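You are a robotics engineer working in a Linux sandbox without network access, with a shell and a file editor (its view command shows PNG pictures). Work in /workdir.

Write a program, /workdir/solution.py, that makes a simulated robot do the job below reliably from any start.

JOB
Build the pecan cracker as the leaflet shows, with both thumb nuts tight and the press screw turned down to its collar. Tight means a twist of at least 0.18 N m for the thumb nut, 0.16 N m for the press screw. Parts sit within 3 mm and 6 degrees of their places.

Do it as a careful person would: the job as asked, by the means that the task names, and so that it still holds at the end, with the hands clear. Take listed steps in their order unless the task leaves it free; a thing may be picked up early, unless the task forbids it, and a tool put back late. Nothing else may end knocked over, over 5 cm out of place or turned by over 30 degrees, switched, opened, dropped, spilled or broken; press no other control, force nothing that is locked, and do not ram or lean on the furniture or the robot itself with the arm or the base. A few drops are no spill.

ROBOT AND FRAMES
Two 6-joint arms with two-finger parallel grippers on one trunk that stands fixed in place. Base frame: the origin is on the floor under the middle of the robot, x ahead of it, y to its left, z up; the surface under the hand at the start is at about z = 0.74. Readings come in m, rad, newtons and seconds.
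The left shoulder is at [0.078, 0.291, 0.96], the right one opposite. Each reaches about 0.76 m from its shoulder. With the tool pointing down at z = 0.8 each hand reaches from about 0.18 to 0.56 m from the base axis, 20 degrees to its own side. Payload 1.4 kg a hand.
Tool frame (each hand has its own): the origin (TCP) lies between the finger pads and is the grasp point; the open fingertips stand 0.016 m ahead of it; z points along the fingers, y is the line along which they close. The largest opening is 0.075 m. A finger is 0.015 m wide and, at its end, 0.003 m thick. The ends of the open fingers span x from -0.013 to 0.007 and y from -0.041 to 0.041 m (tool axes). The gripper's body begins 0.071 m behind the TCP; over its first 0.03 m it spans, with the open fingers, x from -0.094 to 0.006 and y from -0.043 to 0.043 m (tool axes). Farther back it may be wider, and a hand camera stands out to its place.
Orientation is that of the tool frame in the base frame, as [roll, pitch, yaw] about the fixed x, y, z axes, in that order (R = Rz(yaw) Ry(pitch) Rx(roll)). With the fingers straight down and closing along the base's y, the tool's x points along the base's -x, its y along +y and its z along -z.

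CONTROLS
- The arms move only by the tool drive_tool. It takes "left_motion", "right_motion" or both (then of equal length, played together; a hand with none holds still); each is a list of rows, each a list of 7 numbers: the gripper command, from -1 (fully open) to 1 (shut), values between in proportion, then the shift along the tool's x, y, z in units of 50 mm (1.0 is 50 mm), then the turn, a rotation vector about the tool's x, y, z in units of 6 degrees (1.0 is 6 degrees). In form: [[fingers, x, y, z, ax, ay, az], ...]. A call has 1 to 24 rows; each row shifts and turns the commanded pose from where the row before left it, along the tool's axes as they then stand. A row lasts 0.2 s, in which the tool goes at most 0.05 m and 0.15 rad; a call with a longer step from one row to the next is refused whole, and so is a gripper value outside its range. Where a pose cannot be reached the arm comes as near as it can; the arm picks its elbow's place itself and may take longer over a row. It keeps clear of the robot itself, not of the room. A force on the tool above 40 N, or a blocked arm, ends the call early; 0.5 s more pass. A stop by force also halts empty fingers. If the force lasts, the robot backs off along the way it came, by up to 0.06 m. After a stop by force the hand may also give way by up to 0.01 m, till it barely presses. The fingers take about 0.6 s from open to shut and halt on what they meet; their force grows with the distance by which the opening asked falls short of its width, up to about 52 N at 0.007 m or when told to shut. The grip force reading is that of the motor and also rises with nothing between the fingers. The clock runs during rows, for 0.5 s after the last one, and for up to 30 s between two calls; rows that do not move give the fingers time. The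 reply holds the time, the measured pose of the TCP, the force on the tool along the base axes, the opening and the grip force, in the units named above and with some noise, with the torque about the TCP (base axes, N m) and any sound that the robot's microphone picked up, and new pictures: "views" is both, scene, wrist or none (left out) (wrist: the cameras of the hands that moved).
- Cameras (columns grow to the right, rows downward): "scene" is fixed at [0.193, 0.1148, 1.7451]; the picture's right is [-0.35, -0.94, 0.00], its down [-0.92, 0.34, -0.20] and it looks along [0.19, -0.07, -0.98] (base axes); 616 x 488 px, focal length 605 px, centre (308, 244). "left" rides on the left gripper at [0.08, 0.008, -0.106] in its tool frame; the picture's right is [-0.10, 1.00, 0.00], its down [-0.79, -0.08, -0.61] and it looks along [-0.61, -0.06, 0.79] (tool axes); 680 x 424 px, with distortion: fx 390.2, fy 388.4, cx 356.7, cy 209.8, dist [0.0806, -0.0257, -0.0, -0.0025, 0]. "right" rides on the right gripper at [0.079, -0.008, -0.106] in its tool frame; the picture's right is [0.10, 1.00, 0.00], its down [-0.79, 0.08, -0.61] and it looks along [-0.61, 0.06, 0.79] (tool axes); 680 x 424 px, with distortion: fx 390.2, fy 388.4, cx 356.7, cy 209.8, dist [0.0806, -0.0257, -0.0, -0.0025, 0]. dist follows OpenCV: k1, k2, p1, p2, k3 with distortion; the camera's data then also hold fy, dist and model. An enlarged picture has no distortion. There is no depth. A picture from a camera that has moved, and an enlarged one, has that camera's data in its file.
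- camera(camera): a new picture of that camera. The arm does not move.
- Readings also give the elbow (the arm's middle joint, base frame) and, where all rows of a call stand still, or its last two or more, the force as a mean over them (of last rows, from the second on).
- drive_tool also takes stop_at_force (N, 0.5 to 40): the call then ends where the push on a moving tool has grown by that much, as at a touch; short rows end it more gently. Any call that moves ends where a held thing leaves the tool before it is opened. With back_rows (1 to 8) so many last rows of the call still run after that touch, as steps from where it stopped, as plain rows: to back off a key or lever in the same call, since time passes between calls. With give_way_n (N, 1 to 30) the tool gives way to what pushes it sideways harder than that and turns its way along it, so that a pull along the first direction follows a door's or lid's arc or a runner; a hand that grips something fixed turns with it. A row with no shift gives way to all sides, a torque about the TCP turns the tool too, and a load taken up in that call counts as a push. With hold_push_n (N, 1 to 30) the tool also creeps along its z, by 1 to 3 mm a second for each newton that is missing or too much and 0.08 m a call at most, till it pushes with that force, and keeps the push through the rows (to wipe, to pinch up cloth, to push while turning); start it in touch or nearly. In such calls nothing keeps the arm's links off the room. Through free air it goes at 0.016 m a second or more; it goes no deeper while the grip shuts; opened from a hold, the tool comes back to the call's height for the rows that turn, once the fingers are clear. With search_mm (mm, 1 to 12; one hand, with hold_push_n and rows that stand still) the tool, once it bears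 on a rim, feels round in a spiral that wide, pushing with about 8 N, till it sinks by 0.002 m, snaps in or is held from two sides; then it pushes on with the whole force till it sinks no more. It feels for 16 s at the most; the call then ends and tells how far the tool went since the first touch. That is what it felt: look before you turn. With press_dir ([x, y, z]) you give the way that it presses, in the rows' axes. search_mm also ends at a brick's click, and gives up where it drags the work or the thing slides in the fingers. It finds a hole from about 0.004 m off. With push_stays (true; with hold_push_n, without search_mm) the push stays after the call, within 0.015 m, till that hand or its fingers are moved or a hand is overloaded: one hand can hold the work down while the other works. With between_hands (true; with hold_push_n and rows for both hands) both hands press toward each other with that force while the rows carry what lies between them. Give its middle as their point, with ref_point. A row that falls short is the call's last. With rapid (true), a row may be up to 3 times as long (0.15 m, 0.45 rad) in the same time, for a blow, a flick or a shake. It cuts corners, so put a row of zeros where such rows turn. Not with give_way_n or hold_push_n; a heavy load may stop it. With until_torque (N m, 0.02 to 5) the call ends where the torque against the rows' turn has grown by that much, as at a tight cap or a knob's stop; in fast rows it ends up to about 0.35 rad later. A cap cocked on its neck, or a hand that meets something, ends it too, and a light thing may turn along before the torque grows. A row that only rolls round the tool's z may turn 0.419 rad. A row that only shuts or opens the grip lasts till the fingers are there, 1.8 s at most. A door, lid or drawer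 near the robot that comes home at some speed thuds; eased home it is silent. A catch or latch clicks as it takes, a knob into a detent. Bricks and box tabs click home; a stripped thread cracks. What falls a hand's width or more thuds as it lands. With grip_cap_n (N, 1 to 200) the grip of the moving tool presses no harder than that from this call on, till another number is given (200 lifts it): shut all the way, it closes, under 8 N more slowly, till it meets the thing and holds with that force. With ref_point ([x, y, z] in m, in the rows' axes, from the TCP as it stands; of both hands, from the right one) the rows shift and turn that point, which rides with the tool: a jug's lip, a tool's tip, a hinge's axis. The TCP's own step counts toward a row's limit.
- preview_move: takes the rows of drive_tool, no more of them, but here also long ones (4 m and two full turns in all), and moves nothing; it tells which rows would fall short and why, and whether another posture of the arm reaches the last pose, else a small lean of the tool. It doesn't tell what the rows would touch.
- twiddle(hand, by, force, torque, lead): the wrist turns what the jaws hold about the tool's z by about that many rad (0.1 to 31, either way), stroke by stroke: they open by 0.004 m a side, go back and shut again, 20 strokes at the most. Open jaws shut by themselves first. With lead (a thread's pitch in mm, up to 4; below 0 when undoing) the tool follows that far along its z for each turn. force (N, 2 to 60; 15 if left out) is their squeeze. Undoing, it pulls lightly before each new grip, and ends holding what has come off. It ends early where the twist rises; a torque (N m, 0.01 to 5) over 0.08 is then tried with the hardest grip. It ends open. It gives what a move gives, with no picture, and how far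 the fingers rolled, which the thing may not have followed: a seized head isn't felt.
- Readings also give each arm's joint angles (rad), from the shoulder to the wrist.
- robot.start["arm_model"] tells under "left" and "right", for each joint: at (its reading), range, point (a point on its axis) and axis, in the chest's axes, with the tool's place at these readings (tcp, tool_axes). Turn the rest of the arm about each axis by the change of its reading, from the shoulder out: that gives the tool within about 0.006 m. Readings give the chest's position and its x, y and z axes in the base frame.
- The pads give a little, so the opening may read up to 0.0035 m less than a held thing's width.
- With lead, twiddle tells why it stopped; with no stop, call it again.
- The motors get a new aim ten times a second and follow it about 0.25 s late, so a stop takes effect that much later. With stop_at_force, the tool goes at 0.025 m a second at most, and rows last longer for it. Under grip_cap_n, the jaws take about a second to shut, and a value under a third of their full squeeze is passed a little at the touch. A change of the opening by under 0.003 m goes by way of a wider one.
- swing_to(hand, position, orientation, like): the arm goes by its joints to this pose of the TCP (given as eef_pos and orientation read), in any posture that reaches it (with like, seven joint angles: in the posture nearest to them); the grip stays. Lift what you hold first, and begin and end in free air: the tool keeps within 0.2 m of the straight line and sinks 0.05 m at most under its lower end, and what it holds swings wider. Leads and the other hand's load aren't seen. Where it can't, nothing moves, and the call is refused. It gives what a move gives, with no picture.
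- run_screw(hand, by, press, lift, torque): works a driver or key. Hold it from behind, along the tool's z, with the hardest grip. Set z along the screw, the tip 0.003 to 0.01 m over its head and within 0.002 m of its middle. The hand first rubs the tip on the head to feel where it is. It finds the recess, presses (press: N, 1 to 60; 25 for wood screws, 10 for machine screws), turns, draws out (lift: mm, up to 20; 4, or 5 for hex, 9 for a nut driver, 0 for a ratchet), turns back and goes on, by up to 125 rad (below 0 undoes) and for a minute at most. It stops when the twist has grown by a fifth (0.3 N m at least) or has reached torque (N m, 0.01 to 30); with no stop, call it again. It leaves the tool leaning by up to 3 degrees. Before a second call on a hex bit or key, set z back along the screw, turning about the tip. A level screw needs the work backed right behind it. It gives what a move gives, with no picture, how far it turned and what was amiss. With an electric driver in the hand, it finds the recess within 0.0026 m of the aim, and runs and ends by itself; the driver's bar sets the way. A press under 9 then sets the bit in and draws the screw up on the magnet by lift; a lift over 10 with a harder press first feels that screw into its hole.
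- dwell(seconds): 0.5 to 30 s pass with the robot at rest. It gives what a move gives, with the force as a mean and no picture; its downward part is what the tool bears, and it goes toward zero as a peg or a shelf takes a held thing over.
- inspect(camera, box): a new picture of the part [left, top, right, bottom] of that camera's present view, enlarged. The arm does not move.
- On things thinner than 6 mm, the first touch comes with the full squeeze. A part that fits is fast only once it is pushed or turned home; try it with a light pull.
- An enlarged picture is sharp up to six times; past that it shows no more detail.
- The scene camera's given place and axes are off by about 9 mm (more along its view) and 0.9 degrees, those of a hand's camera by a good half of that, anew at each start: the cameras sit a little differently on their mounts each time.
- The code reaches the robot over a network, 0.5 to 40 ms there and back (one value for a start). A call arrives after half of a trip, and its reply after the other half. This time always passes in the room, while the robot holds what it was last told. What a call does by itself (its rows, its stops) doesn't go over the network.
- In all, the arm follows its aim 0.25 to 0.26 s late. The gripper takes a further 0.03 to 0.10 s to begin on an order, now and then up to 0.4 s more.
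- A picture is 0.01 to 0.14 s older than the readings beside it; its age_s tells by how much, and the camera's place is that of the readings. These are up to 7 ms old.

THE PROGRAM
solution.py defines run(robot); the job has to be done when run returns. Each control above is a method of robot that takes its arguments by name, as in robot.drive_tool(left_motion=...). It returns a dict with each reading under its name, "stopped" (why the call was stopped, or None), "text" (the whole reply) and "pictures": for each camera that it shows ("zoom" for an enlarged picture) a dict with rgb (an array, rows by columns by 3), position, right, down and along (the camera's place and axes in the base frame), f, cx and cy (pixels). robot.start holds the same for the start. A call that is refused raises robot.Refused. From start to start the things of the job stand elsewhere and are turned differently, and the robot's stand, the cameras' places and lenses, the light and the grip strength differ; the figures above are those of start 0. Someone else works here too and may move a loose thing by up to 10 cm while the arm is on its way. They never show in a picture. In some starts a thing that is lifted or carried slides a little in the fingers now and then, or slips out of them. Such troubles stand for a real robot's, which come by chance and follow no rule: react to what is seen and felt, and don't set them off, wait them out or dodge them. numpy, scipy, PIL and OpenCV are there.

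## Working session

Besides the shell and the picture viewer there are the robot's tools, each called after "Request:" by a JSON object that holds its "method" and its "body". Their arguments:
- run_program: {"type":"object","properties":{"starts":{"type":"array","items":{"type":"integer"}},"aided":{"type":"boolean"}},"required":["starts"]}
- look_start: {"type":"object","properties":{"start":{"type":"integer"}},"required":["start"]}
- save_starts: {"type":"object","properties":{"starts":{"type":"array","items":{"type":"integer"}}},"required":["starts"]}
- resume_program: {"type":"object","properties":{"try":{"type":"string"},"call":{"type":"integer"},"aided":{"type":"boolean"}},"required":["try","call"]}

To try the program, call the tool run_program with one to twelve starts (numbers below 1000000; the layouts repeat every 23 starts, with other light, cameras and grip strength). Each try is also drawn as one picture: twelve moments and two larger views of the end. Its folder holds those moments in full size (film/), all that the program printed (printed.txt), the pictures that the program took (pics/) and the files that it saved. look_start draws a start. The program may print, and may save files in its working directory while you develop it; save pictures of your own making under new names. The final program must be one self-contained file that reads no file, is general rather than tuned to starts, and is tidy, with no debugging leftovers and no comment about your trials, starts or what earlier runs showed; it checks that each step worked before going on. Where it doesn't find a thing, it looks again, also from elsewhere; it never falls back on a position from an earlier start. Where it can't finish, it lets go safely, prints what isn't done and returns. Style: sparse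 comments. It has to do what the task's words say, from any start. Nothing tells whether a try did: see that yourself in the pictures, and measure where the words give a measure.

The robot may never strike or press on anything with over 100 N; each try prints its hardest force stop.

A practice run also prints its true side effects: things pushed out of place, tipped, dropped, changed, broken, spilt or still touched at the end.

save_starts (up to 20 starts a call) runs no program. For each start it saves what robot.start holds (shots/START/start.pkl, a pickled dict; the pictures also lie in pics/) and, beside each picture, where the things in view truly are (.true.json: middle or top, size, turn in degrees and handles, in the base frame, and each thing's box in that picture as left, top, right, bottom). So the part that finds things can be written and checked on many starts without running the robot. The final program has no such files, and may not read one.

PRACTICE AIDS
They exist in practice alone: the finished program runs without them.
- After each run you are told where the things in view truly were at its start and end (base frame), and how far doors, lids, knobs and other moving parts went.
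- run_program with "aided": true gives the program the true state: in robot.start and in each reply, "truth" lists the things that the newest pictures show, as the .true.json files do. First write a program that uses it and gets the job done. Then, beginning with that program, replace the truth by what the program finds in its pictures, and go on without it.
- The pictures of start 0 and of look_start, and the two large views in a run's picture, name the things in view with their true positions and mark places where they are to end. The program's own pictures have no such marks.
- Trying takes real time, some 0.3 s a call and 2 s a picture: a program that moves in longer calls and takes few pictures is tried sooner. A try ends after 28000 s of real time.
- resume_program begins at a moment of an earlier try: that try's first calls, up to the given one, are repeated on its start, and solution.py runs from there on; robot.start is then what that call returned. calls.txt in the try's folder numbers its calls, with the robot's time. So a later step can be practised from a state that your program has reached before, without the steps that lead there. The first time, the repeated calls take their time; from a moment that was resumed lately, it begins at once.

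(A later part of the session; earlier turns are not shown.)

```bash
cd /workdir/dev; cat d_plan.py
```

```text
# ---------------------------------------------------------------- the room and the choice of grips

@dataclass(eq=False)
class Thing:
    shape: type
    pose: np.ndarray
    eye: Eye = None
    sure: bool = True

    @property
    def error(self):
        return self.eye.ERROR

    @property
    def middle(self):
        return waist(self.shape, self.pose)

    @property
    def stands(self):
        return tilt_of(self.pose) < 0.1


class Trunk:
    """The robot's own deck and shoulder, about the point under a shoulder."""
    solids = [box(0.25, 0.8, 0.7, 0.858, -0.145), can(0.06, 0.86, 1.0)]


def hand_balls(width):
    """Balls (x, y, z, radius) that cover the hand and its camera, in the tool's frame."""
    balls = [(0.087, 0, -0.114, 0.017)] + [(-0.044, 0, z, 0.034) for z in (-0.12, -0.16, -0.2)]
    for z, front in ((0.016, -0.007), (0.005, -0.018), (-0.01, -0.035), (-0.025, -0.06), (-0.04, -0.085),
                     (-0.057, -0.094), (-0.09, -0.094)):
        outer = width / 2 + min(0.009 - 0.316 * z, 0.028)
        across = np.linspace(0, outer, 5) if z == -0.057 else (width / 2, outer)
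        balls += [(x, s * y, z, 0) for x in np.linspace(front, 0.0065, 2 + int(-front / 0.012)) for y in across for s in (-1, 1)]
    return np.array(balls)


class Room:
    """What stands where. Fitted parts are kept in the base's frame, loose things in the room's."""
    XS, YS = np.arange(0.46, 0.8, 0.01), np.arange(-0.5, 0.6, 0.01)

    def __init__(self, belief):
        self.belief, self.loose, self.fitted, self.has_base = belief, [], [], False
        self.upset = set()
        self.bare = self.pale = np.zeros((len(self.YS), len(self.XS)), bool)
        self.wall = np.full(len(self.YS), 2.0)

    @property
    def strays(self):
        """The shapes that may have fallen, and so may lie anywhere and anyhow."""
        return {shape for shape in self.upset if self.missing(shape)}

    def parts(self, without=None):
        return [(t.shape, self.belief.base() @ t.pose) for t in self.fitted if t is not without]

    def cracker(self, without=None):
        return [(Base, self.belief.base())] * self.has_base + self.parts(without)

    def standing(self, without=None):
        return self.cracker(without) + [(t.shape, t.pose) for t in self.loose if t is not without]

    def around(self, arm, without=None):
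        return self.standing(without) + [(Trunk, shift(*arm.shoulder))]

    def hides(self, arm, T, point, without=None):
        """Whether something stands between a point and the camera of a hand at T."""
        lens = apply(T, arm.mount[:3, 3])
        return any(crosses(apply(inv(pose), [point + 0.25 * (lens - point)]), apply(inv(pose), lens), solid, 0.01)[0]
                   for shape, pose in self.around(arm, without) for solid in shape.solids)

    def top(self):
        return max([self.belief.table + Base.height] + [highest(*thing) for thing in self.standing()])

    def all(self, shape):
        return [t for t in self.loose if t.shape is shape]

    def seated(self, shape, x):
        return next((t for t in self.fitted if t.shape is shape and abs(t.pose[0, 3] - x) < 0.01), None)

    def missing(self, shape):
        return (2 if shape is Nut else 1) - sum(t.shape is shape for t in self.fitted) - (shape is Base and self.has_base)

    def known(self, shape):
        return sum(t.sure for t in self.all(shape))

    def enter(self, thing):
        """Notes a thing, in place of what was thought to be there and of its own older sightings."""
        def apart(other):
            return norm(other.middle[:2] - thing.middle[:2])
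        if any(norm(waist(*part) - thing.middle) < 0.015 for part in self.parts()):
            return
        if thing.sure or self.known(thing.shape) < self.missing(thing.shape):
            self.loose = [t for t in self.loose if apart(t) > 0.015 + t.error or t.sure > thing.sure]
            same = self.all(thing.shape)
            if same and len(same) >= self.missing(thing.shape):
                self.loose.remove(min(same, key=lambda t: (t.sure, apart(t))))
            self.loose.append(thing)

    def explains(self, shapes, guess, eye):
        """Whether a suspect is just a thing that is known as well or better, a piece of one, or print on the leaflet."""
        lens, point = eye.camera()[:3, 3], waist(shapes[0], guess)
        for t in self.loose:
            apart = norm(in_line(lens, point, t.middle[2]) - t.middle)
            if t.sure and t.shape in shapes and t.error <= eye.ERROR and apart < 0.6 * t.shape.radius + eye.ERROR / 2:
                return True
            if t.sure and t.shape is Bridge and Nut in shapes and apart < 0.02:
                return True
        if self.strays & set(shapes) and point[0] > np.interp(point[1], self.YS, self.wall) + 0.02:
            return True
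        return self.has_base and self.off_base(point) < 0 and (shapes == [Bridge] or not self.strays & set(shapes))

    def off_base(self, point):
        return distance(apply(inv(self.belief.base()), [point]) * [1, 1, 0] + 0.008 * UP, Base.solids[0])[0]

    def guesses(self, shape, lens, point, yaw):
        """The poses that a stray may have if it is seen in line with a point."""
        table = self.belief.table
        near = [z for z in {Base.PLATE, shape.REST} if self.off_base(in_line(lens, point, table + z + shape.WAIST)) < 0.03]
        return [(shape, pose) for z in (0, *near)
                for pose in lies(shape, shape.LIES + LEANS * (z > 0), lens, point, yaw, table + z)]

    def note_ground(self, colours):
        """Far table that shows paper and never wood lies behind the foot of the leaflet."""
        cells = np.stack(np.broadcast_arrays(self.XS, self.YS[:, None], colours.table), -1)
        self.bare, self.pale = self.bare | colours.at(colours.wood, cells), self.pale | colours.at(colours.pale, cells)
        covered = grow(opened(self.pale & ~self.bare, 3), 3)
        self.wall = np.where(covered.any(1), self.XS[covered.argmax(1)], 2.0)

    def nearness(self, arm, X, radii=0, without=None):
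        """A cost for how near some balls come to anything; infinite where they would touch."""
        cost = 0.0
        for shape, pose in self.around(arm, without):
            if shape is Trunk or norm(pose[:2, 3] - X[:, :2].mean(0)) < 0.2 + shape.radius:
                P = apply(inv(pose), X)
                for solid in shape.solids:
                    free = np.min(distance(P, solid) - radii)
                    if free < 0.001:
                        return np.inf
                    cost += (0.018 / (free + 0.005)) ** 2
        face = np.interp(X[:, 1], self.YS, self.wall) + 0.36 * (X[:, 2] - self.belief.table)
        return cost + min(max(np.max(X[:, 0] + radii - face) + 0.02, 0) / 0.012, 3) ** 2

    def crowding(self, arm, q, T, balls, without=None):
        """A cost for a pose of the hand and of the wrist's motor."""
        tool, axes, points = arm.chain.frames(q)
        motor = apply(inv(tool), points[4] + np.outer([0, 0.045], axes[4]))
        balls = np.vstack([balls, np.c_[motor, [0.037] * 2]])
        X = apply(T, balls[:, :3])
        if np.min(X[:, 2] - balls[:, 3] + 0.05 * balls[:, 2]) < self.belief.table + 0.002:
            return np.inf
        return self.nearness(arm, X, balls[:, 3], without) + 2.0 * self.hides(arm, T, T[:3, 3], without)

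    def free_spots(self):
        """Places on the table where a part can be put down; first those that are roomy and between the arms."""
        def merit(spot):
            return min(0.11, *(norm(spot[:2] - pose[:2, 3]) - shape.radius for shape, pose in self.standing())) - 0.2 * abs(spot[1])
        spots = [np.array([x, y, self.belief.table]) for x in (0.3, 0.34, 0.38, 0.42) for y in np.arange(-0.18, 0.33, 0.04)]
        return sorted(spots, key=merit, reverse=True)


def bearing(arm, point):
    return math.atan2(point[1] - arm.shoulder[1], point[0] - arm.shoulder[0])


def rolls(shape, pose):
    """Whether a part can only be righted by rolling it over, in a shallow grip."""
    return shape is Bridge and tilt_of(pose) > 0.6


def grip_pose(shape, pose, heading, pitch):
    """The tool's pose when it holds a part."""
    R, point = hand_axes(heading, pitch), waist(shape, pose)
    low = max(-(R @ [x, 0, 0.007])[2] for x in (-0.007, 0.0065))
    point[2] = max(point[2], low + (pose[2, 3] + shape.HOLD if tilt_of(pose) < 0.3 else lowest(shape, pose) + 0.004))
    if rolls(shape, pose):
        point[2] = low + highest(shape, pose) - 0.007
    return rigid(R, point - R @ [0, 0, 0.009])


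def raised(arm, T, z, reach=np.inf):
    """T lifted to a height and drawn in to a reach, leaning as little as need be."""
    way, out = bearing(arm, T[:3, 3]), min(norm(T[:2, 3] - arm.shoulder), reach)
    place = np.r_[arm.shoulder + out * rz(way)[:2, 0], max(z, T[2, 3])]
    for lean in sorted(np.arange(-0.6, 0.9, 0.05), key=abs):
        U = rigid(rot(-lean * rz(way)[:, 1]) @ T[:3, :3], place)
        if arm.solve(U) is not None:
            return U
    raise Trouble(f'the {arm.side} arm cannot rise there')


def looking(arm, point, R, height):
    """A pose with the given axes whose camera, `height` over a point, sees it below the fingertips."""
    ray = R @ arm.lens()[:3, :3] @ [0, -0.26, 1]
    return rigid(R, point + ray * height / min(ray[2], -0.35) - R @ arm.lens()[:3, 3])


@dataclass
class Grip:
    cost: float
    arm: Arm
    pitch: float
    take: float
    put: float
    sweep: float = 0.0


class Planner:
    """Chooses the arm and the hand's pitch and headings, for carrying a part and for turning it."""
    STEP, STEEP = rad([10, 30])
    PITCHES = rad([14, 7, 0, -8, 21, 28, 35, 41])

    def __init__(self, scout):
        self.scout, self.arms, self.room = scout, scout.arms, scout.room

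    def cost(self, arm, thing, pose, heading, pitch, balls, slide=0.0):
        return self.unease(arm, grip_pose(thing.shape, pose, heading, pitch), balls, thing, slide)

    def unease(self, arm, T, balls, thing=None, slide=0.0):
        """A cost for a pose of the hand, which also needs reach to spare above it."""
        q, above = arm.solve(T, 0.1), arm.solve(shift(z=0.035 + slide) @ T, 0.06)
        if q is None or above is None:
            return np.inf
        spare = np.r_[q - arm.chain.limits[:, 0], arm.chain.limits[:, 1] - q].min()
        return (self.room.crowding(arm, q, T, balls, thing) + (0.12 / spare) ** 2 + (0.35 / (above[2] - Arm.STRAIGHT)) ** 2
                + 0.15 * wrap(heading_of(T) - bearing(arm, T[:3, 3])) ** 2)

    def lean(self, pitch):
        off = pitch - self.PITCHES[0]
        return 4 * off ** 2 + 60 * max(off, 0) ** 4

    def round(self, arm, pose):
        return bearing(arm, pose[:3, 3]) + self.STEP * np.arange(-11, 12)

    def sweeps(self, arm, thing, pose, pitch, slide=0.0):
        """The arcs over which the hand can turn a threaded part: cost, first heading and angle.
        A steep hand strays from a long arc."""
        balls, headings = hand_balls(thing.shape.OPEN - 0.006), self.round(arm, pose)
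        costs = np.array([self.cost(arm, thing, pose, h, pitch, balls, slide) for h in headings])
        return [(costs[i - n:i + 1].max() + 3 * (18 / n - 1), headings[i], n * self.STEP)
                for n in (6, 9, 12, 15, 18)[:2 if pitch > self.STEEP else 5] for i in range(n, len(headings))]

    def reachable(self, arm, shape, pose, pitch, *headings):
        self.scout.make_way(arm)
        poses = [grip_pose(shape, pose, h, pitch) for h in headings]
        return arm.passes([arm.solve(T) for T in (raised(arm, poses[0], self.room.top() + 0.05), *poses)])

    def best(self, grips, tests):
        """The cheapest grip that the robot's own check lets pass."""
        verdicts = {}
        for grip in sorted((g for g in grips if g.cost < np.inf), key=lambda g: g.cost):
            for k, (shape, pose, headings) in enumerate(tests(grip)):
                key = k, grip.arm.side, grip.pitch, headings
                if key not in verdicts:
                    verdicts[key] = self.reachable(grip.arm, shape, pose, grip.pitch, *headings)
                if not verdicts[key]:
                    break
            else:
                return grip
            if len(verdicts) > 40:
                break
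        return None

    def grips(self, thing, goal, threads):
        shape, grips, slide = thing.shape, [], thing.shape.TOUCH - thing.shape.REST - 0.005
        wide, narrow = hand_balls(shape.OPEN), hand_balls(shape.WIDTH + 0.01)
        for arm, pitch in itertools.product(self.arms, self.PITCHES):
            headings = self.round(arm, thing.pose)
            if shape is Screw:
                headings = yaw_of(thing.pose) + shape.period * np.arange(6)
            takes = [(self.cost(arm, thing, thing.pose, h, pitch, wide) + self.lean(pitch), h) for h in headings]
            takes = [take for take in takes if take[0] < np.inf]
            if shape is Bridge:
                for (cost, h), flip in itertools.product(takes, (0, np.pi)):
                    put = h - yaw_of(thing.pose) + yaw_of(goal) + flip
                    cost += self.cost(arm, thing, goal, put, pitch, narrow, slide) + 1.5 * math.cos(put - yaw_of(goal)) ** 2
                    grips.append(Grip(cost, arm, pitch, h, put))
            elif takes:
                puts = self.sweeps(arm, thing, goal, pitch, slide) if threads else [
                    (self.cost(arm, thing, goal, h, pitch, narrow, slide), h, 0) for h in self.round(arm, goal)]
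                grips += [Grip(a + b, arm, pitch, take, put, sweep) for a, take in sorted(takes)[:6] for b, put, sweep in sorted(puts)[:8]]
        return [grip for grip in grips if grip.cost < np.inf]

    def carrying(self, thing, goal, threads):
        return self.best(self.grips(thing, goal, threads),
                         lambda g: [(thing.shape, thing.pose, (g.take,)), (thing.shape, goal, (g.put, g.put - g.sweep))])

    def rightings(self, thing):
        """Grips on a fallen part; good ones let the hand swing it far toward upright."""
        shape, pose, tilt, grips = thing.shape, thing.pose, tilt_of(thing.pose), []
        rolled, balls = rolls(shape, pose), hand_balls(shape.OPEN)
        least, most = rad([-48, 62] if shape is Screw and tilt < 2 else [-32, 48])
        for arm, pitch in itertools.product(self.arms, rad(np.arange(-32, 49, 8))):
            for heading in self.round(arm, pose):
                ahead, across = rz(heading)[:, :2].T
                skew = abs(across @ pose[:3, 0 if rolled else 2])
                swing = pitch - least if ahead @ pose[:3, 2] < 0 else most - pitch
                if skew < 0.35:
                    cost = self.cost(arm, thing, pose, heading, pitch, balls) + (skew / 0.1) ** 2 + pitch ** 2
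                    grips.append(Grip(cost + (4 * pitch ** 2 if rolled else 15 * max(tilt - swing, 0)), arm, pitch, heading, heading))
        return [grip for grip in grips if grip.cost < np.inf]

    def righting(self, thing):
        grip = self.best(self.rightings(thing), lambda g: [(thing.shape, thing.pose, (g.take,))])
        if not grip:
            raise Trouble(f'the {thing.shape.name} is out of reach')
        return grip

    def place_aside(self, arm):
        """A pose on a free spot for the held part, as near upright as the hand can bring it."""
        shape, tool, balls = arm.holds, arm.pose(), hand_balls(arm.width + 0.008)
        held, spots = tool @ arm.hold, self.room.free_spots()[:5]
        axis = held[:3, 0] if rolls(shape, held) else tool[:3, 1]
        turns = sorted((rot(a * axis) @ held[:3, :3] for a in rad(np.arange(-100, 101, 5))), key=tilt_of)
        turns[0] = rot(np.cross(turns[0][:, 2], UP)) @ turns[0] if tilt_of(turns[0]) < 0.35 else turns[0]
        for R in turns:
            if shape is Screw and 0.02 < tilt_of(R) < 1.2:
                continue
            places = [resting(shape, rz(a) @ R, spot) for spot in spots for a in rad(np.arange(0, 360, 20))]
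            costs = [self.unease(arm, place @ inv(arm.hold), balls) for place in places]
            costs = [cost + 3 * self.room.nearness(arm, apply(place, corners(shape))) if cost < np.inf else cost
                     for cost, place in zip(costs, places)]
            if min(costs) < np.inf:
                return places[np.argmin(costs)]
        raise Trouble(f'there is no room to put the {shape.name} down')

    def turning(self, thing, pose):
        grips = [Grip(cost + self.lean(pitch) + 0.5 * arm.parked, arm, pitch, first, first, sweep)
                 for arm, pitch in itertools.product(self.arms, self.PITCHES)
                 for cost, first, sweep in self.sweeps(arm, thing, pose, pitch)
                 if thing.shape is not Screw or abs(wrap(sweep, Screw.period)) < 0.01]
        return self.best(grips, lambda g: [(thing.shape, pose, (g.put, g.put - g.sweep))])
```

```bash
cd /workdir/dev; sed -n 1,290p e_job.py
```

```text
# ---------------------------------------------------------------- finding things

class Scout:
    """Moves the hands through free air and keeps the map of the room true."""
    STANDING = [0.01, 0.01, 0.004, 0.006, 0.006, 0.2]
    UPENDED = [0.01, 0.01, 0.004, 0.04, 0.04, 0.2]
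    FALLEN = [0.005, 0.005, 0.005, 0.2, 0.2, 0.2]
    HELD = [0.003, 0.003, 0.003, 0.05, 0.05, 0.1]
    FITTED = [0.0015, 0.0015, 0.004, 0.03, 0.03, 0.2]
    GOOD = 0.55
    # Survey stations: x, y, z, heading, pitch. The right arm takes their mirror images.
    TOUR = [(0.34, 0.3, 1.02, -0.5, 0.1), (0.22, 0.3, 0.97, 0, -0.2), (0.22, 0.08, 0.97, 0, -0.2), (0.34, 0.2, 1.02, 0.5, 0.1),
            (0.42, 0.2, 1.02, -1, 0.2), (0.46, 0.1, 1.02, 0, 0.3), (0.46, 0.34, 1.02, 0, 0.3), (0.34, 0.3, 1.02, 1, 0.1)]
    # Calibration views of the base: turn, pitch, side lean.
    DANCE = [(0, 0.15, 0), (-0.6, 0.1, 0.15), (-1.2, 0, -0.2), (-0.4, -0.1, -0.2),
             (0.5, 0.25, 0.2), (1.2, 0, 0.15), (0.6, -0.1, -0.1), (0.1, 0.3, 0)]

    def __init__(self, robot):
        self.rig = Rig(robot)
        self.belief, self.arms = self.rig.belief, list(self.rig.arms.values())
        self.room, self.calibrated = Room(self.belief), []

    def ceiling(self, arm):
        return self.room.top() + Fingers.END + 0.03 + (arm.holds.HOLD if arm.holds else 0)

    def rise(self, arm):
        if arm.pose()[2, 3] < self.ceiling(arm) - 0.008:
            arm.glide(raised(arm, arm.pose(), self.ceiling(arm)), 0.012)

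    def fly(self, arm, goal):
        """Goes over everything to a pose, keeping away from the far side of the table."""
        self.rise(arm)
        z, here = self.ceiling(arm), arm.pose()
        stations = [raised(arm, T, z, 0.44) for T in (here, goal) if norm(T[:2, 3] - arm.shoulder) > 0.46
                    and abs(bearing(arm, goal[:3, 3]) - bearing(arm, here[:3, 3])) > 0.2]
        arm.swing(*(arm.solve(T) for T in (*stations, raised(arm, goal, z))))
        if goal[2, 3] < z and norm(gap(goal, arm.pose())[:2]) < 0.02:
            arm.glide(goal, 0.012)
        if norm(gap(goal, arm.pose())[:3]) > 0.025:
            raise Trouble(f'the {arm.side} arm did not get there')

    def park(self, arm):
        if not arm.parked:
            side = np.sign(arm.shoulder[1])
            self.fly(arm, rigid(hand_axes(0.8 * side), (0.22, 0.47 * side, 0.96)))
            arm.parked = True

    def make_way(self, arm):
        for other in self.arms:
            if other is not arm:
                self.park(other)

    def travel(self, arm, goal):
        self.make_way(arm)
        self.fly(arm, goal)

    def vantage(self, arm, point, heading, without=None):
        """A pose from which the hand's camera has a free view of a point, or None."""
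        for turn, pitch in itertools.product((heading, bearing(arm, point), 0), rad([0, 10, -10, 20, -20, 30, 40])):
            R = hand_axes(turn, pitch)
            T = looking(arm, point, R, self.ceiling(arm) + (R @ arm.mount[:3, 3])[2] - point[2])
            if arm.solve(T) is not None and not self.room.hides(arm, T, point, without):
                return T
        return None

    def overlook(self, arm, point, heading, without=None):
        T = self.vantage(arm, point, heading, without)
        if T is None:
            raise Trouble(f'the {arm.side} hand finds no place to look from')
        self.travel(arm, T)

    def examine(self, eye, view, guesses, spans, spread=None):
        """Which of the guessed shapes is about at its guessed pose, and where exactly; None if none is."""
        camera, kinds = eye.camera(), {}
        for (shape, guess), span in itertools.product(guesses, spans):
            free = spread or (self.STANDING if guess[2, 2] > 0.995 else self.UPENDED if guess[2, 2] < -0.995 else self.FALLEN)
            fit = match(view, shape, inv(camera) @ guess, free, (8, 6, 4, 3, 2), span, None, shape.TURNS[0])
            kinds.setdefault((shape, round(guess[2, 2], 1)), []).append(fit)
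        rough = [(shape, fit) for (shape, _), fits in kinds.items()
                 for fit in sorted(fits, key=Fit.evidence, reverse=True)[:1 + len(fits) // 8]]
        shape, best = max(rough, key=lambda r: r[1].merit())
        if best.merit() > (0.45 if len(guesses) > 9 else 0.2):
            rough = [r for r in rough if r[1].merit() > 0.6 * best.merit()]
            shape, best = refine(eye.zoom(view, shape, best.M), rough)
            if best.merit() > self.GOOD:
                return Thing(shape, camera @ best.M, eye, len(guesses) < 10 or best.score > 0.75 and best.seen > 70)
        return None

    def identify(self, eye, view, shapes, guess, span, strays=()):
        """Finds a loose thing near a guess; for strays the guess only tells where to look."""
        sighting = eye.camera()[:3, 3], waist(shapes[0], guess), yaw_of(guess)
        guesses = [g for shape in shapes for g in (self.room.guesses(shape, *sighting) if shape in strays else [(shape, guess)])]
        thing = self.examine(eye, view, guesses, [span] + [span + 0.015] * (shapes == [Bridge] and Bridge in strays))
        if thing and thing.stands:
            thing.pose = shift(*thing.middle) @ rigid(rz(yaw_of(thing.pose)), -thing.shape.WAIST * UP)
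        return thing

    def survey(self, eye, view=None):
        """Notes all that a camera sees."""
        room, view = self.room, view or eye.view()
        view.blockers = eye.blockers([(Bush if shape is Bridge else shape, pose) for shape, pose in room.parts()])
        colours = Colours(view, eye.camera(), self.belief.table)
        view.blockers = eye.blockers(room.cracker())
        room.note_ground(colours)
        for shapes, guess in colours.suspects(room.strays):
            shapes = [shape for shape in shapes if room.missing(shape)]
            if not shapes or room.explains(shapes, guess, eye):
                continue
            thing = Thing(Block, guess, eye) if Block in shapes else self.identify(eye, view, shapes, guess, 0.012, room.strays)
            if thing and thing.shape is Base:
                self.belief.place_base(thing.pose)
                room.has_base = bool(self.sight(eye))
            elif thing:
                room.enter(thing)

    def stations(self, arms):
        """Poses to search from: round the cracker if a part may have fallen there, then all over the table."""
        point = apply(self.belief.base(), 0.06 * UP)
        for arm, turn in itertools.product(arms, (0, -1.3, 1.3) if self.room.has_base and self.room.strays else ()):
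            yield arm, self.vantage(arm, point, bearing(arm, point) + turn)
        for arm, (x, y, z, heading, pitch) in itertools.product(arms, self.TOUR):
            side = np.sign(arm.shoulder[1])
            yield arm, rigid(hand_axes(side * heading, pitch), (x, side * y, z))

    def seek(self, found):
        """Looks from one place after another until `found` holds."""
        if not found():
            for arm in self.arms:
                self.park(arm)
            self.survey(self.rig.scene)
        for arm, T in self.stations([arm for arm in self.arms if arm.holds] or self.arms):
            if found():
                break
            if T is not None:
                self.travel(arm, T)
                self.survey(arm)
        return found()

    def sight(self, eye, view=None):
        """Learns from a picture of the base. Tells whether it was where it should be; None if too little shows."""
        belief, view = self.belief, view or eye.view(self.room.parts())
        M = inv(eye.camera()) @ belief.base()
        doubt = np.sqrt(np.diag(belief.spread(lambda x: untwist(inv(M) @ inv(eye.camera(x)) @ belief.base(x)))))
        fits = [match(view, Base, M, 4 * doubt, (4, 3, 2, 2))] if doubt[:3].max() < 0.002 else []
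        if not fits or fits[0].score < 0.7:
            fits.append(match(view, Base, M, [0.01] * 3 + [0.05] * 3, (14, 10, 6, 4, 3, 2, 2), 3 * doubt[:2].max()))
        fit = max(fits, key=Fit.evidence)
        if fit.seen < 15 or fit.seen < 40 and fit.score < self.GOOD:
            return None
        noise = np.linalg.inv(fit.info + 100 * np.eye(6)) + np.diag([1e-4] * 3 + [5e-4] * 3) ** 2
        return bool(fit.score > self.GOOD
                    and belief.learn(lambda x: untwist(inv(fit.M) @ inv(eye.camera(x)) @ belief.base(x)), noise, 60))

    def watch_base(self, arm):
        """Takes a good look at the base, which may have been moved."""
        view = arm.view(self.room.parts())
        if not self.sight(arm, view):
            self.belief.place_base(self.belief.base())
            if not self.sight(arm, view):
                self.room.has_base = False
                raise Trouble('the base is not where it was')
        return view

    def calibrate(self, arm):
        """Looks at the base from several sides, to learn the errors of the joints and the camera."""
        views = []
        for turn, pitch, side in self.DANCE:
            point = apply(self.belief.base(), 0.04 * UP)
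            for more in np.arange(0, 0.6, 0.1):
                R = rz(bearing(arm, point)) @ rot([0, -more, 0]) @ hand_axes(turn, pitch, side)
                T = looking(arm, point, R, max(0.25, self.ceiling(arm) + (R @ arm.mount[:3, 3])[2] - point[2]))
                if arm.solve(T) is not None:
                    self.travel(arm, T)
                    views.append(self.watch_base(arm))
                    if len(views) > 3:
                        self.survey(arm, views[-1])
                    break
        if views:
            arm.learn_fingers(views)
        self.calibrated.append(arm)

    def get_ready(self):
        if not self.seek(lambda: self.room.has_base):
            raise Lost('the base was not found')
        for arm in sorted(self.arms, key=lambda a: norm(a.shoulder - self.belief.base()[:2, 3])):
            if arm not in self.calibrated:
                self.calibrate(arm)


# ---------------------------------------------------------------- taking and putting down

class Porter(Scout):
    """Finds the loose parts, takes them and puts them down."""

    def __init__(self, robot):
        super().__init__(robot)
        self.planner, self.grip = Planner(self), None

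    def confirm(self, arm, thing, heading):
        """Looks at a loose thing and its surroundings from above; it may have been moved."""
        room = self.room
        self.overlook(arm, thing.middle, heading, thing)
        room.loose.remove(thing)
        view = arm.view(room.cracker())
        shapes = [Cup, Nut] if thing.shape in (Cup, Nut) and room.missing(Cup) else [thing.shape]
        seen = self.identify(arm, view, shapes, thing.pose, 0.01 + thing.error, room.strays)
        if seen:
            room.enter(seen)
        self.survey(arm, view)
        return seen if seen in room.all(thing.shape) else None

    def fetch(self, shape, goal):
        """Takes a part in a grip that can bring it to `goal`, if need be after moving and righting it.
        Returns the grip, or None if the part is there already."""
        self.grip = None
        for _ in range(8):
            for arm in self.arms:
                if arm.holds:
                    self.set_aside(arm)
            if not self.seek(lambda: self.room.known(shape)) and not self.room.all(shape):
                raise Lost(f'the {shape.name} was not found')
            thing = min(self.room.all(shape), key=lambda t: (not t.sure, norm(t.pose[:2, 3] - goal[:2, 3])))
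            grips = self.planner.grips(thing, goal, shape.LEAD) if thing.stands else self.planner.rightings(thing)
            grip = min(grips, key=lambda g: g.cost, default=None)
            arm = grip.arm if grip else min(self.arms, key=lambda a: norm(a.shoulder - thing.pose[:2, 3]))
            thing = self.confirm(arm, thing, grip.take if grip else bearing(arm, thing.pose[:3, 3]))
            if thing and thing.stands and norm(gap(thing.pose, goal)[:3] * [1, 1, 0.5]) < 0.003 and (
                    shape is not Bridge or abs(wrap(yaw_of(inv(goal) @ thing.pose), np.pi)) < 0.04):
                return self.room.loose.remove(thing)
            grip = thing and thing.stands and self.planner.carrying(thing, goal, shape.LEAD)
            if grip and (grip.pitch < Planner.STEEP or not shape.LEAD or shape in self.room.upset):
                self.pick(thing, grip)
                self.grip = grip
                return grip
            if thing:
                self.pick(thing, self.planner.righting(thing))
        raise Trouble(f'no grip on the {shape.name} leads to its place')

    def pick(self, thing, grip):
        arm, shape = grip.arm, thing.shape

        def tool(up):
            flats = wrap(grip.take - yaw_of(thing.pose), shape.period) if shape is Screw and thing.stands else 0
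            return shift(z=up) @ grip_pose(shape, thing.pose, grip.take - flats, grip.pitch)

        def hidden(T):
            return self.room.hides(arm, T, thing.middle, thing)

        def look(span):
            seen = self.identify(arm, arm.view(self.room.around(arm, thing)), [shape], thing.pose, span)
            if seen:
                thing.pose = seen.pose
            elif span:
                self.room.loose.remove(thing)
                raise Trouble(f'the {shape.name} is not where it was')

        clear = highest(shape, thing.pose) - tool(0)[2, 3] + Fingers.END + 0.013
        arm.fingers(shape.OPEN)
        if thing.eye is not arm or hidden(tool(clear)):
            self.overlook(arm, thing.middle, grip.take, thing)
            look(0.02)
        self.travel(arm, tool(clear))
        if not hidden(tool(clear)):
            look(0.012)
        arm.settle(tool(clear), slack=(0.002, 0.004, 0.03, 0.08), tries=3)
        arm.glide(tool(0.003), 0.006)
        if not hidden(tool(0)):
            look(0)
        for up in (0, 0.005):
            if arm.settle(tool(up), slack=(0.0008, 0.0008, 0.01, 0.03), tries=5) > 7:
                raise Trouble(f'the fingers do not get round the {shape.name}')
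            arm.fingers(0)
            if arm.width < shape.WIDTH + 0.006:
                break
            arm.fingers(shape.OPEN)
        self.room.loose.remove(thing)
        arm.holds, arm.hold = shape, inv(arm.pose()) @ thing.pose
        self.check_width(arm, shape)
        taken = arm.pose()
        arm.glide(shift(z=0.03) @ taken, 0.006)
        if arm.pose()[2, 3] < taken[2, 3] + 0.014:
            arm.glide(taken, 0.004)
            self.let_go(arm)
            raise Trouble(f'the {shape.name} does not come away')

    def check_width(self, arm, shape):
        if not 0.68 * shape.WIDTH < arm.width < shape.WIDTH + 0.006:
            arm.holds = None
```

```bash
cd /workdir/dev; sed -n 290,546p e_job.py
```

```text
            arm.holds = None
            raise Trouble(f'the {shape.name} is not between the fingers')

    def check_hold(self, arm):
        """Measures how the part sits in the fingers. Tells whether it was seen there."""
        self.check_width(arm, arm.holds)
        view, tool = arm.view(self.room.standing()), arm.pose()
        view.blockers.pop()
        slid = [(arm.holds, tool @ rigid(rot(turn)) @ arm.hold)
                for turn in 0.15 * np.array([(0, 0, 0), (0, 1, 0), (0, -1, 0), (0, 0, 1), (0, 0, -1)])]
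        seen = self.examine(arm, view, slid[:1], [0], self.HELD) or self.examine(arm, view, slid, [0.008], self.HELD)
        if seen:
            arm.hold = inv(tool) @ seen.pose
        return bool(seen)

    def carrying(self, arm, place, heading):
        """The tool's pose that has the held part at a place, turned as far as may be to suit a heading."""
        turn = wrap(heading - heading_of(place @ inv(arm.hold)))
        return place @ rigid(rz(round(turn / np.pi) * np.pi if arm.holds is Bridge else turn)) @ inv(arm.hold)

    def let_go(self, arm, way=UP):
        arm.anchor()
        arm.holds = None
        arm.fingers(arm.width + 0.014)
        arm.glide(shift(*0.03 * way) @ arm.pose(), 0.006)

    def set_aside(self, arm):
        """Puts the held part down on a free spot, as near upright as may be."""
        self.check_hold(arm)
        shape, place = arm.holds, self.planner.place_aside(arm)
        self.travel(arm, shift(z=0.02) @ place @ inv(arm.hold))
        self.check_hold(arm)
        goal = place @ inv(arm.hold)
        arm.glide(arm.hover(goal, 0.008), 0.005)
        arm.settle(arm.hover(goal, 0.005), arm.hold[:3, 3], (0.003, 0.0015, 0.01, 0.05))
        arm.sink(0.008)
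        self.room.enter(Thing(shape, arm.pose() @ arm.hold, arm))
        self.room.upset.add(shape)
        self.let_go(arm, -arm.pose()[:3, 2])


# ---------------------------------------------------------------- the job

class Job(Porter):
    STEPS = [('the anvil cup in its ring', Cup, 0), ('the bridge on the posts', Bridge, 0),
             ('the first thumb nut tight', Nut, -Base.POST), ('the second thumb nut tight', Nut, Base.POST),
             ('the press screw down to its collar', Screw, 0)]
    CLUTCH = {Nut: 30, Screw: 16}
    IDLE, TIGHT = 0.1, 0.3

    def __init__(self, robot):
        super().__init__(robot)
        self.todo = self.STEPS

    def seat(self, x, z):
        return self.belief.base() @ shift(x, 0, z)

    def height(self, arm):
        return (arm.pose() @ arm.hold)[2, 3] - self.belief.table

    def approach(self, arm, x, heading):
        self.overlook(arm, self.seat(x / 2, 0.06)[:3, 3], heading)
        self.watch_base(arm)

    def insert(self, grip, x):
        """Slides the held part onto the cracker; a threaded one is also started on its thread."""
        arm, shape = grip.arm, grip.arm.holds

        def tool(z):
            return self.carrying(arm, self.seat(x, z), grip.put)

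        self.approach(arm, x, grip.put)
        if not self.check_hold(arm):
            raise Trouble(f'the {shape.name} sits badly in the hand')
        self.travel(arm, tool(shape.TOUCH + 0.02))
        if self.sight(arm) is False:
            raise Trouble('the base is not where it was')
        arm.glide(tool(shape.TOUCH + 0.007), 0.004)
        self.check_hold(arm)
        for _ in range(3):
            self.sight(arm)
            before = arm.q
            miss = arm.settle(arm.hover(tool(shape.TOUCH), 0.004), arm.hold[:3, 3],
                              (0.0005, 0.0012, 0.01, 0.006 if shape is Bridge else 0.05), 5)
            if arm.q is before:
                break
        if miss > 4:
            raise Trouble(f'the {shape.name} does not line up')
        arm.sink(0.008)
        if self.height(arm) < shape.TOUCH - 0.0015:
            arm.glide(tool(shape.REST - 0.0015), 0.002, tool(shape.TOUCH - 0.004), press=2)
        if self.height(arm) > shape.REST + 0.002:
            arm.feel_way_in()
        self.check_width(arm, shape)
        if self.height(arm) > shape.REST + 0.002:
            raise Trouble(f'the {shape.name} does not slide home')
        seated, arm.holds = tool(shape.REST), None
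        self.room.fitted.append(Thing(shape, shift(x, 0, shape.REST)))
        if shape.LEAD and not self.start_thread(arm, seated, self.seat(x, 0)[:3, 3], grip.sweep):
            arm.holds = self.room.fitted.pop().shape
            raise Trouble(f'the thread of the {shape.name} has not taken')
        self.let_go(arm)

    def start_thread(self, arm, tool, pivot, sweep):
        """Turns the gripped part with a light press; a light pull then tells whether the thread has taken."""
        turns = [spun(tool, pivot, -a) for a in np.linspace(0, sweep, math.ceil(sweep / 0.143) + 1)[1:]]
        turns = list(itertools.takewhile(lambda T: arm.solve(T, 0.03) is not None, turns)) or [tool]
        arm.trace(turns, press=4)
        before = self.height(arm)
        arm.glide(shift(z=0.007) @ turns[-1], 0.002, turns[-1])
        if self.height(arm) > before + 0.004:
            return False
        arm.glide(turns[-1], 0.002)
        return True

    def inspect(self, arm, part):
        """Where a fitted part is seen, in the base's frame; None if it does not show."""
        view = arm.view(self.room.parts())
        self.sight(arm, view)
        view.blockers = arm.blockers(self.room.cracker(part))
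        seen = self.examine(arm, view, [(part.shape, self.belief.base() @ part.pose)], [0, 0.006], self.FITTED)
        return inv(self.belief.base()) @ seen.pose if seen else None

    def check_seat(self, arm, part):
        """A part that is not seen on its seat counts as loose again."""
        point = (self.belief.base() @ part.pose)[:3, 3]
        for turn in (0, -0.7, 0.7):
            self.overlook(arm, point, self.grip.put + turn, part)
            pose = self.inspect(arm, part)
            if pose is not None and norm(pose[:2, 3]) < 0.003 and pose[2, 3] < part.pose[2, 3] + 0.004 and tilt_of(pose) < rad(5):
                return
        self.room.fitted.remove(part)
        self.room.enter(Thing(part.shape, self.belief.base() @ part.pose, arm))
        raise Trouble(f'the {part.shape.name} is not on its seat')

    def tighten(self, part, x):
        """Runs a threaded part down stroke by stroke, in a grip that slips before harm is done."""
        shape = part.shape
        grip = self.planner.turning(part, self.belief.base() @ part.pose)
        if not grip:
            raise Trouble(f'no hand can turn the {shape.name}')
        arm, last, near = grip.arm, grip.put - grip.sweep, False

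        def tool(heading):
            return grip_pose(shape, self.belief.base() @ part.pose, heading, grip.pitch)

        def first():
            flats = yaw_of(self.belief.base() @ part.pose)
            return grip.put + 0.1 - ((grip.put + 0.1 - flats) % shape.period if shape is Screw else 0.1)

        def now():
            return last + grip.sweep / 2 + wrap(heading_of(arm.pose()) - last - grip.sweep / 2)

        def arc_to(heading):
            return [tool(h) for h in np.linspace(now(), heading, math.ceil(abs(heading - now()) / 0.143) + 1)[1:]]

        def look():
            pose = self.inspect(arm, part)
            if pose is not None and norm(pose[:2, 3] - [x, 0]) < 0.003:
                part.pose = upright(pose)

        arm.fingers(shape.OPEN - 0.006)
        self.approach(arm, x, grip.put)
        self.travel(arm, shift(z=0.025) @ tool(first()))
        look()
        arm.glide(tool(first()), 0.005)
        for count in range(round(30 * np.pi / grip.sweep)):
            if near or count % 4 == 1:
                look()
            if count:
                arm.trace(arc_to(first()))
            arm.settle(tool(first()), slack=(0.0012, 0.0012, 0.025, 0.06), tries=3)
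            arm.fingers(0, 200 if near else self.CLUTCH[shape])
            self.check_width(arm, shape)
            start = now()
            if near and self.pull_tight(arm, tool, start):
                self.let_go(arm)
                return look()
            if near:
                near = False
            else:
                free = arm.trace(arc_to(last), 3 * (part.pose[2, 3] > shape.REST - 0.0005), until_torque=0.25)
                near = not free or arm.read('torque')[2] > self.IDLE + 0.13 or part.pose[2, 3] < shape.HOME
            turned = start - now()
            part.pose = part.pose @ rigid(rz(-turned), -shape.LEAD * turned / (2 * np.pi) * UP)
            arm.anchor()
            arm.fingers(shape.OPEN - 0.006)
        raise Trouble(f'the {shape.name} does not come tight')

    def pull_tight(self, arm, tool, start):
        """Turns on in small steps until the twist is well over what is asked."""
        most = 0.0
        for step in range(1, 16):
            arm.trace([tool(start - rad(1.2) * step)])
            most = max(most, arm.read('torque')[2] - self.IDLE)
            if most > self.TIGHT or step > 4 and most < 0.08:
                break
        return most > 0.8 * self.TIGHT

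    def mount(self, shape, x):
        self.get_ready()
        if not self.room.seated(shape, x):
            if self.grip and self.grip.arm.holds or self.fetch(shape, self.seat(x, shape.REST)):
                self.insert(self.grip, x)
                if not shape.LEAD:
                    self.check_seat(self.grip.arm, self.room.seated(shape, x))
            else:
                self.room.fitted.append(Thing(shape, shift(x, 0, shape.REST)))
        if shape.LEAD:
            part = self.room.seated(shape, x)
            self.tighten(part, x)
            if part.pose[2, 3] > shape.HOME + 0.002:
                raise Trouble(f'the {shape.name} binds before it is down')

    def recover(self, arm, keep):
        """Gets a hand back into free air; unless told to keep it, it puts down what it holds."""
        if not arm.parked:
            arm.anchor()
            if arm.holds and arm.width < 0.6 * arm.holds.WIDTH:
                arm.holds = None
            if not arm.holds:
                arm.fingers(min(max(arm.width + 0.014, 0.04), Arm.OPENING))
            self.rise(arm)
        if arm.holds and not keep:
            self.set_aside(arm)

    def attempt(self, step, *arguments):
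        """Runs a step and returns how much went wrong: 0 if nothing did."""
        try:
            step(*arguments)
        except (Trouble, self.rig.robot.Refused, np.linalg.LinAlgError) as trouble:
            print(f'Setback: {trouble}')
            return getattr(trouble, 'WEIGHT', 1)
        return 0

    def build(self):
        setbacks = 0
        while self.todo and setbacks < 9:
            setback = self.attempt(self.mount, *self.todo[0][1:])
            if not setback:
                self.todo, setbacks = self.todo[1:], 0
            else:
                setbacks += setback
                self.room.upset.add(self.todo[0][1])
                for arm in self.arms:
                    self.attempt(self.recover, arm, setbacks % 3 > 0)
        for arm in self.arms:
            self.attempt(self.park, arm)
        if self.todo:
            print('Not done: ' + ', '.join(step[0] for step in self.todo))


def run(robot):
    job = Job(robot)
    for arm in job.arms:
        arm.anchor()
    job.build()
```

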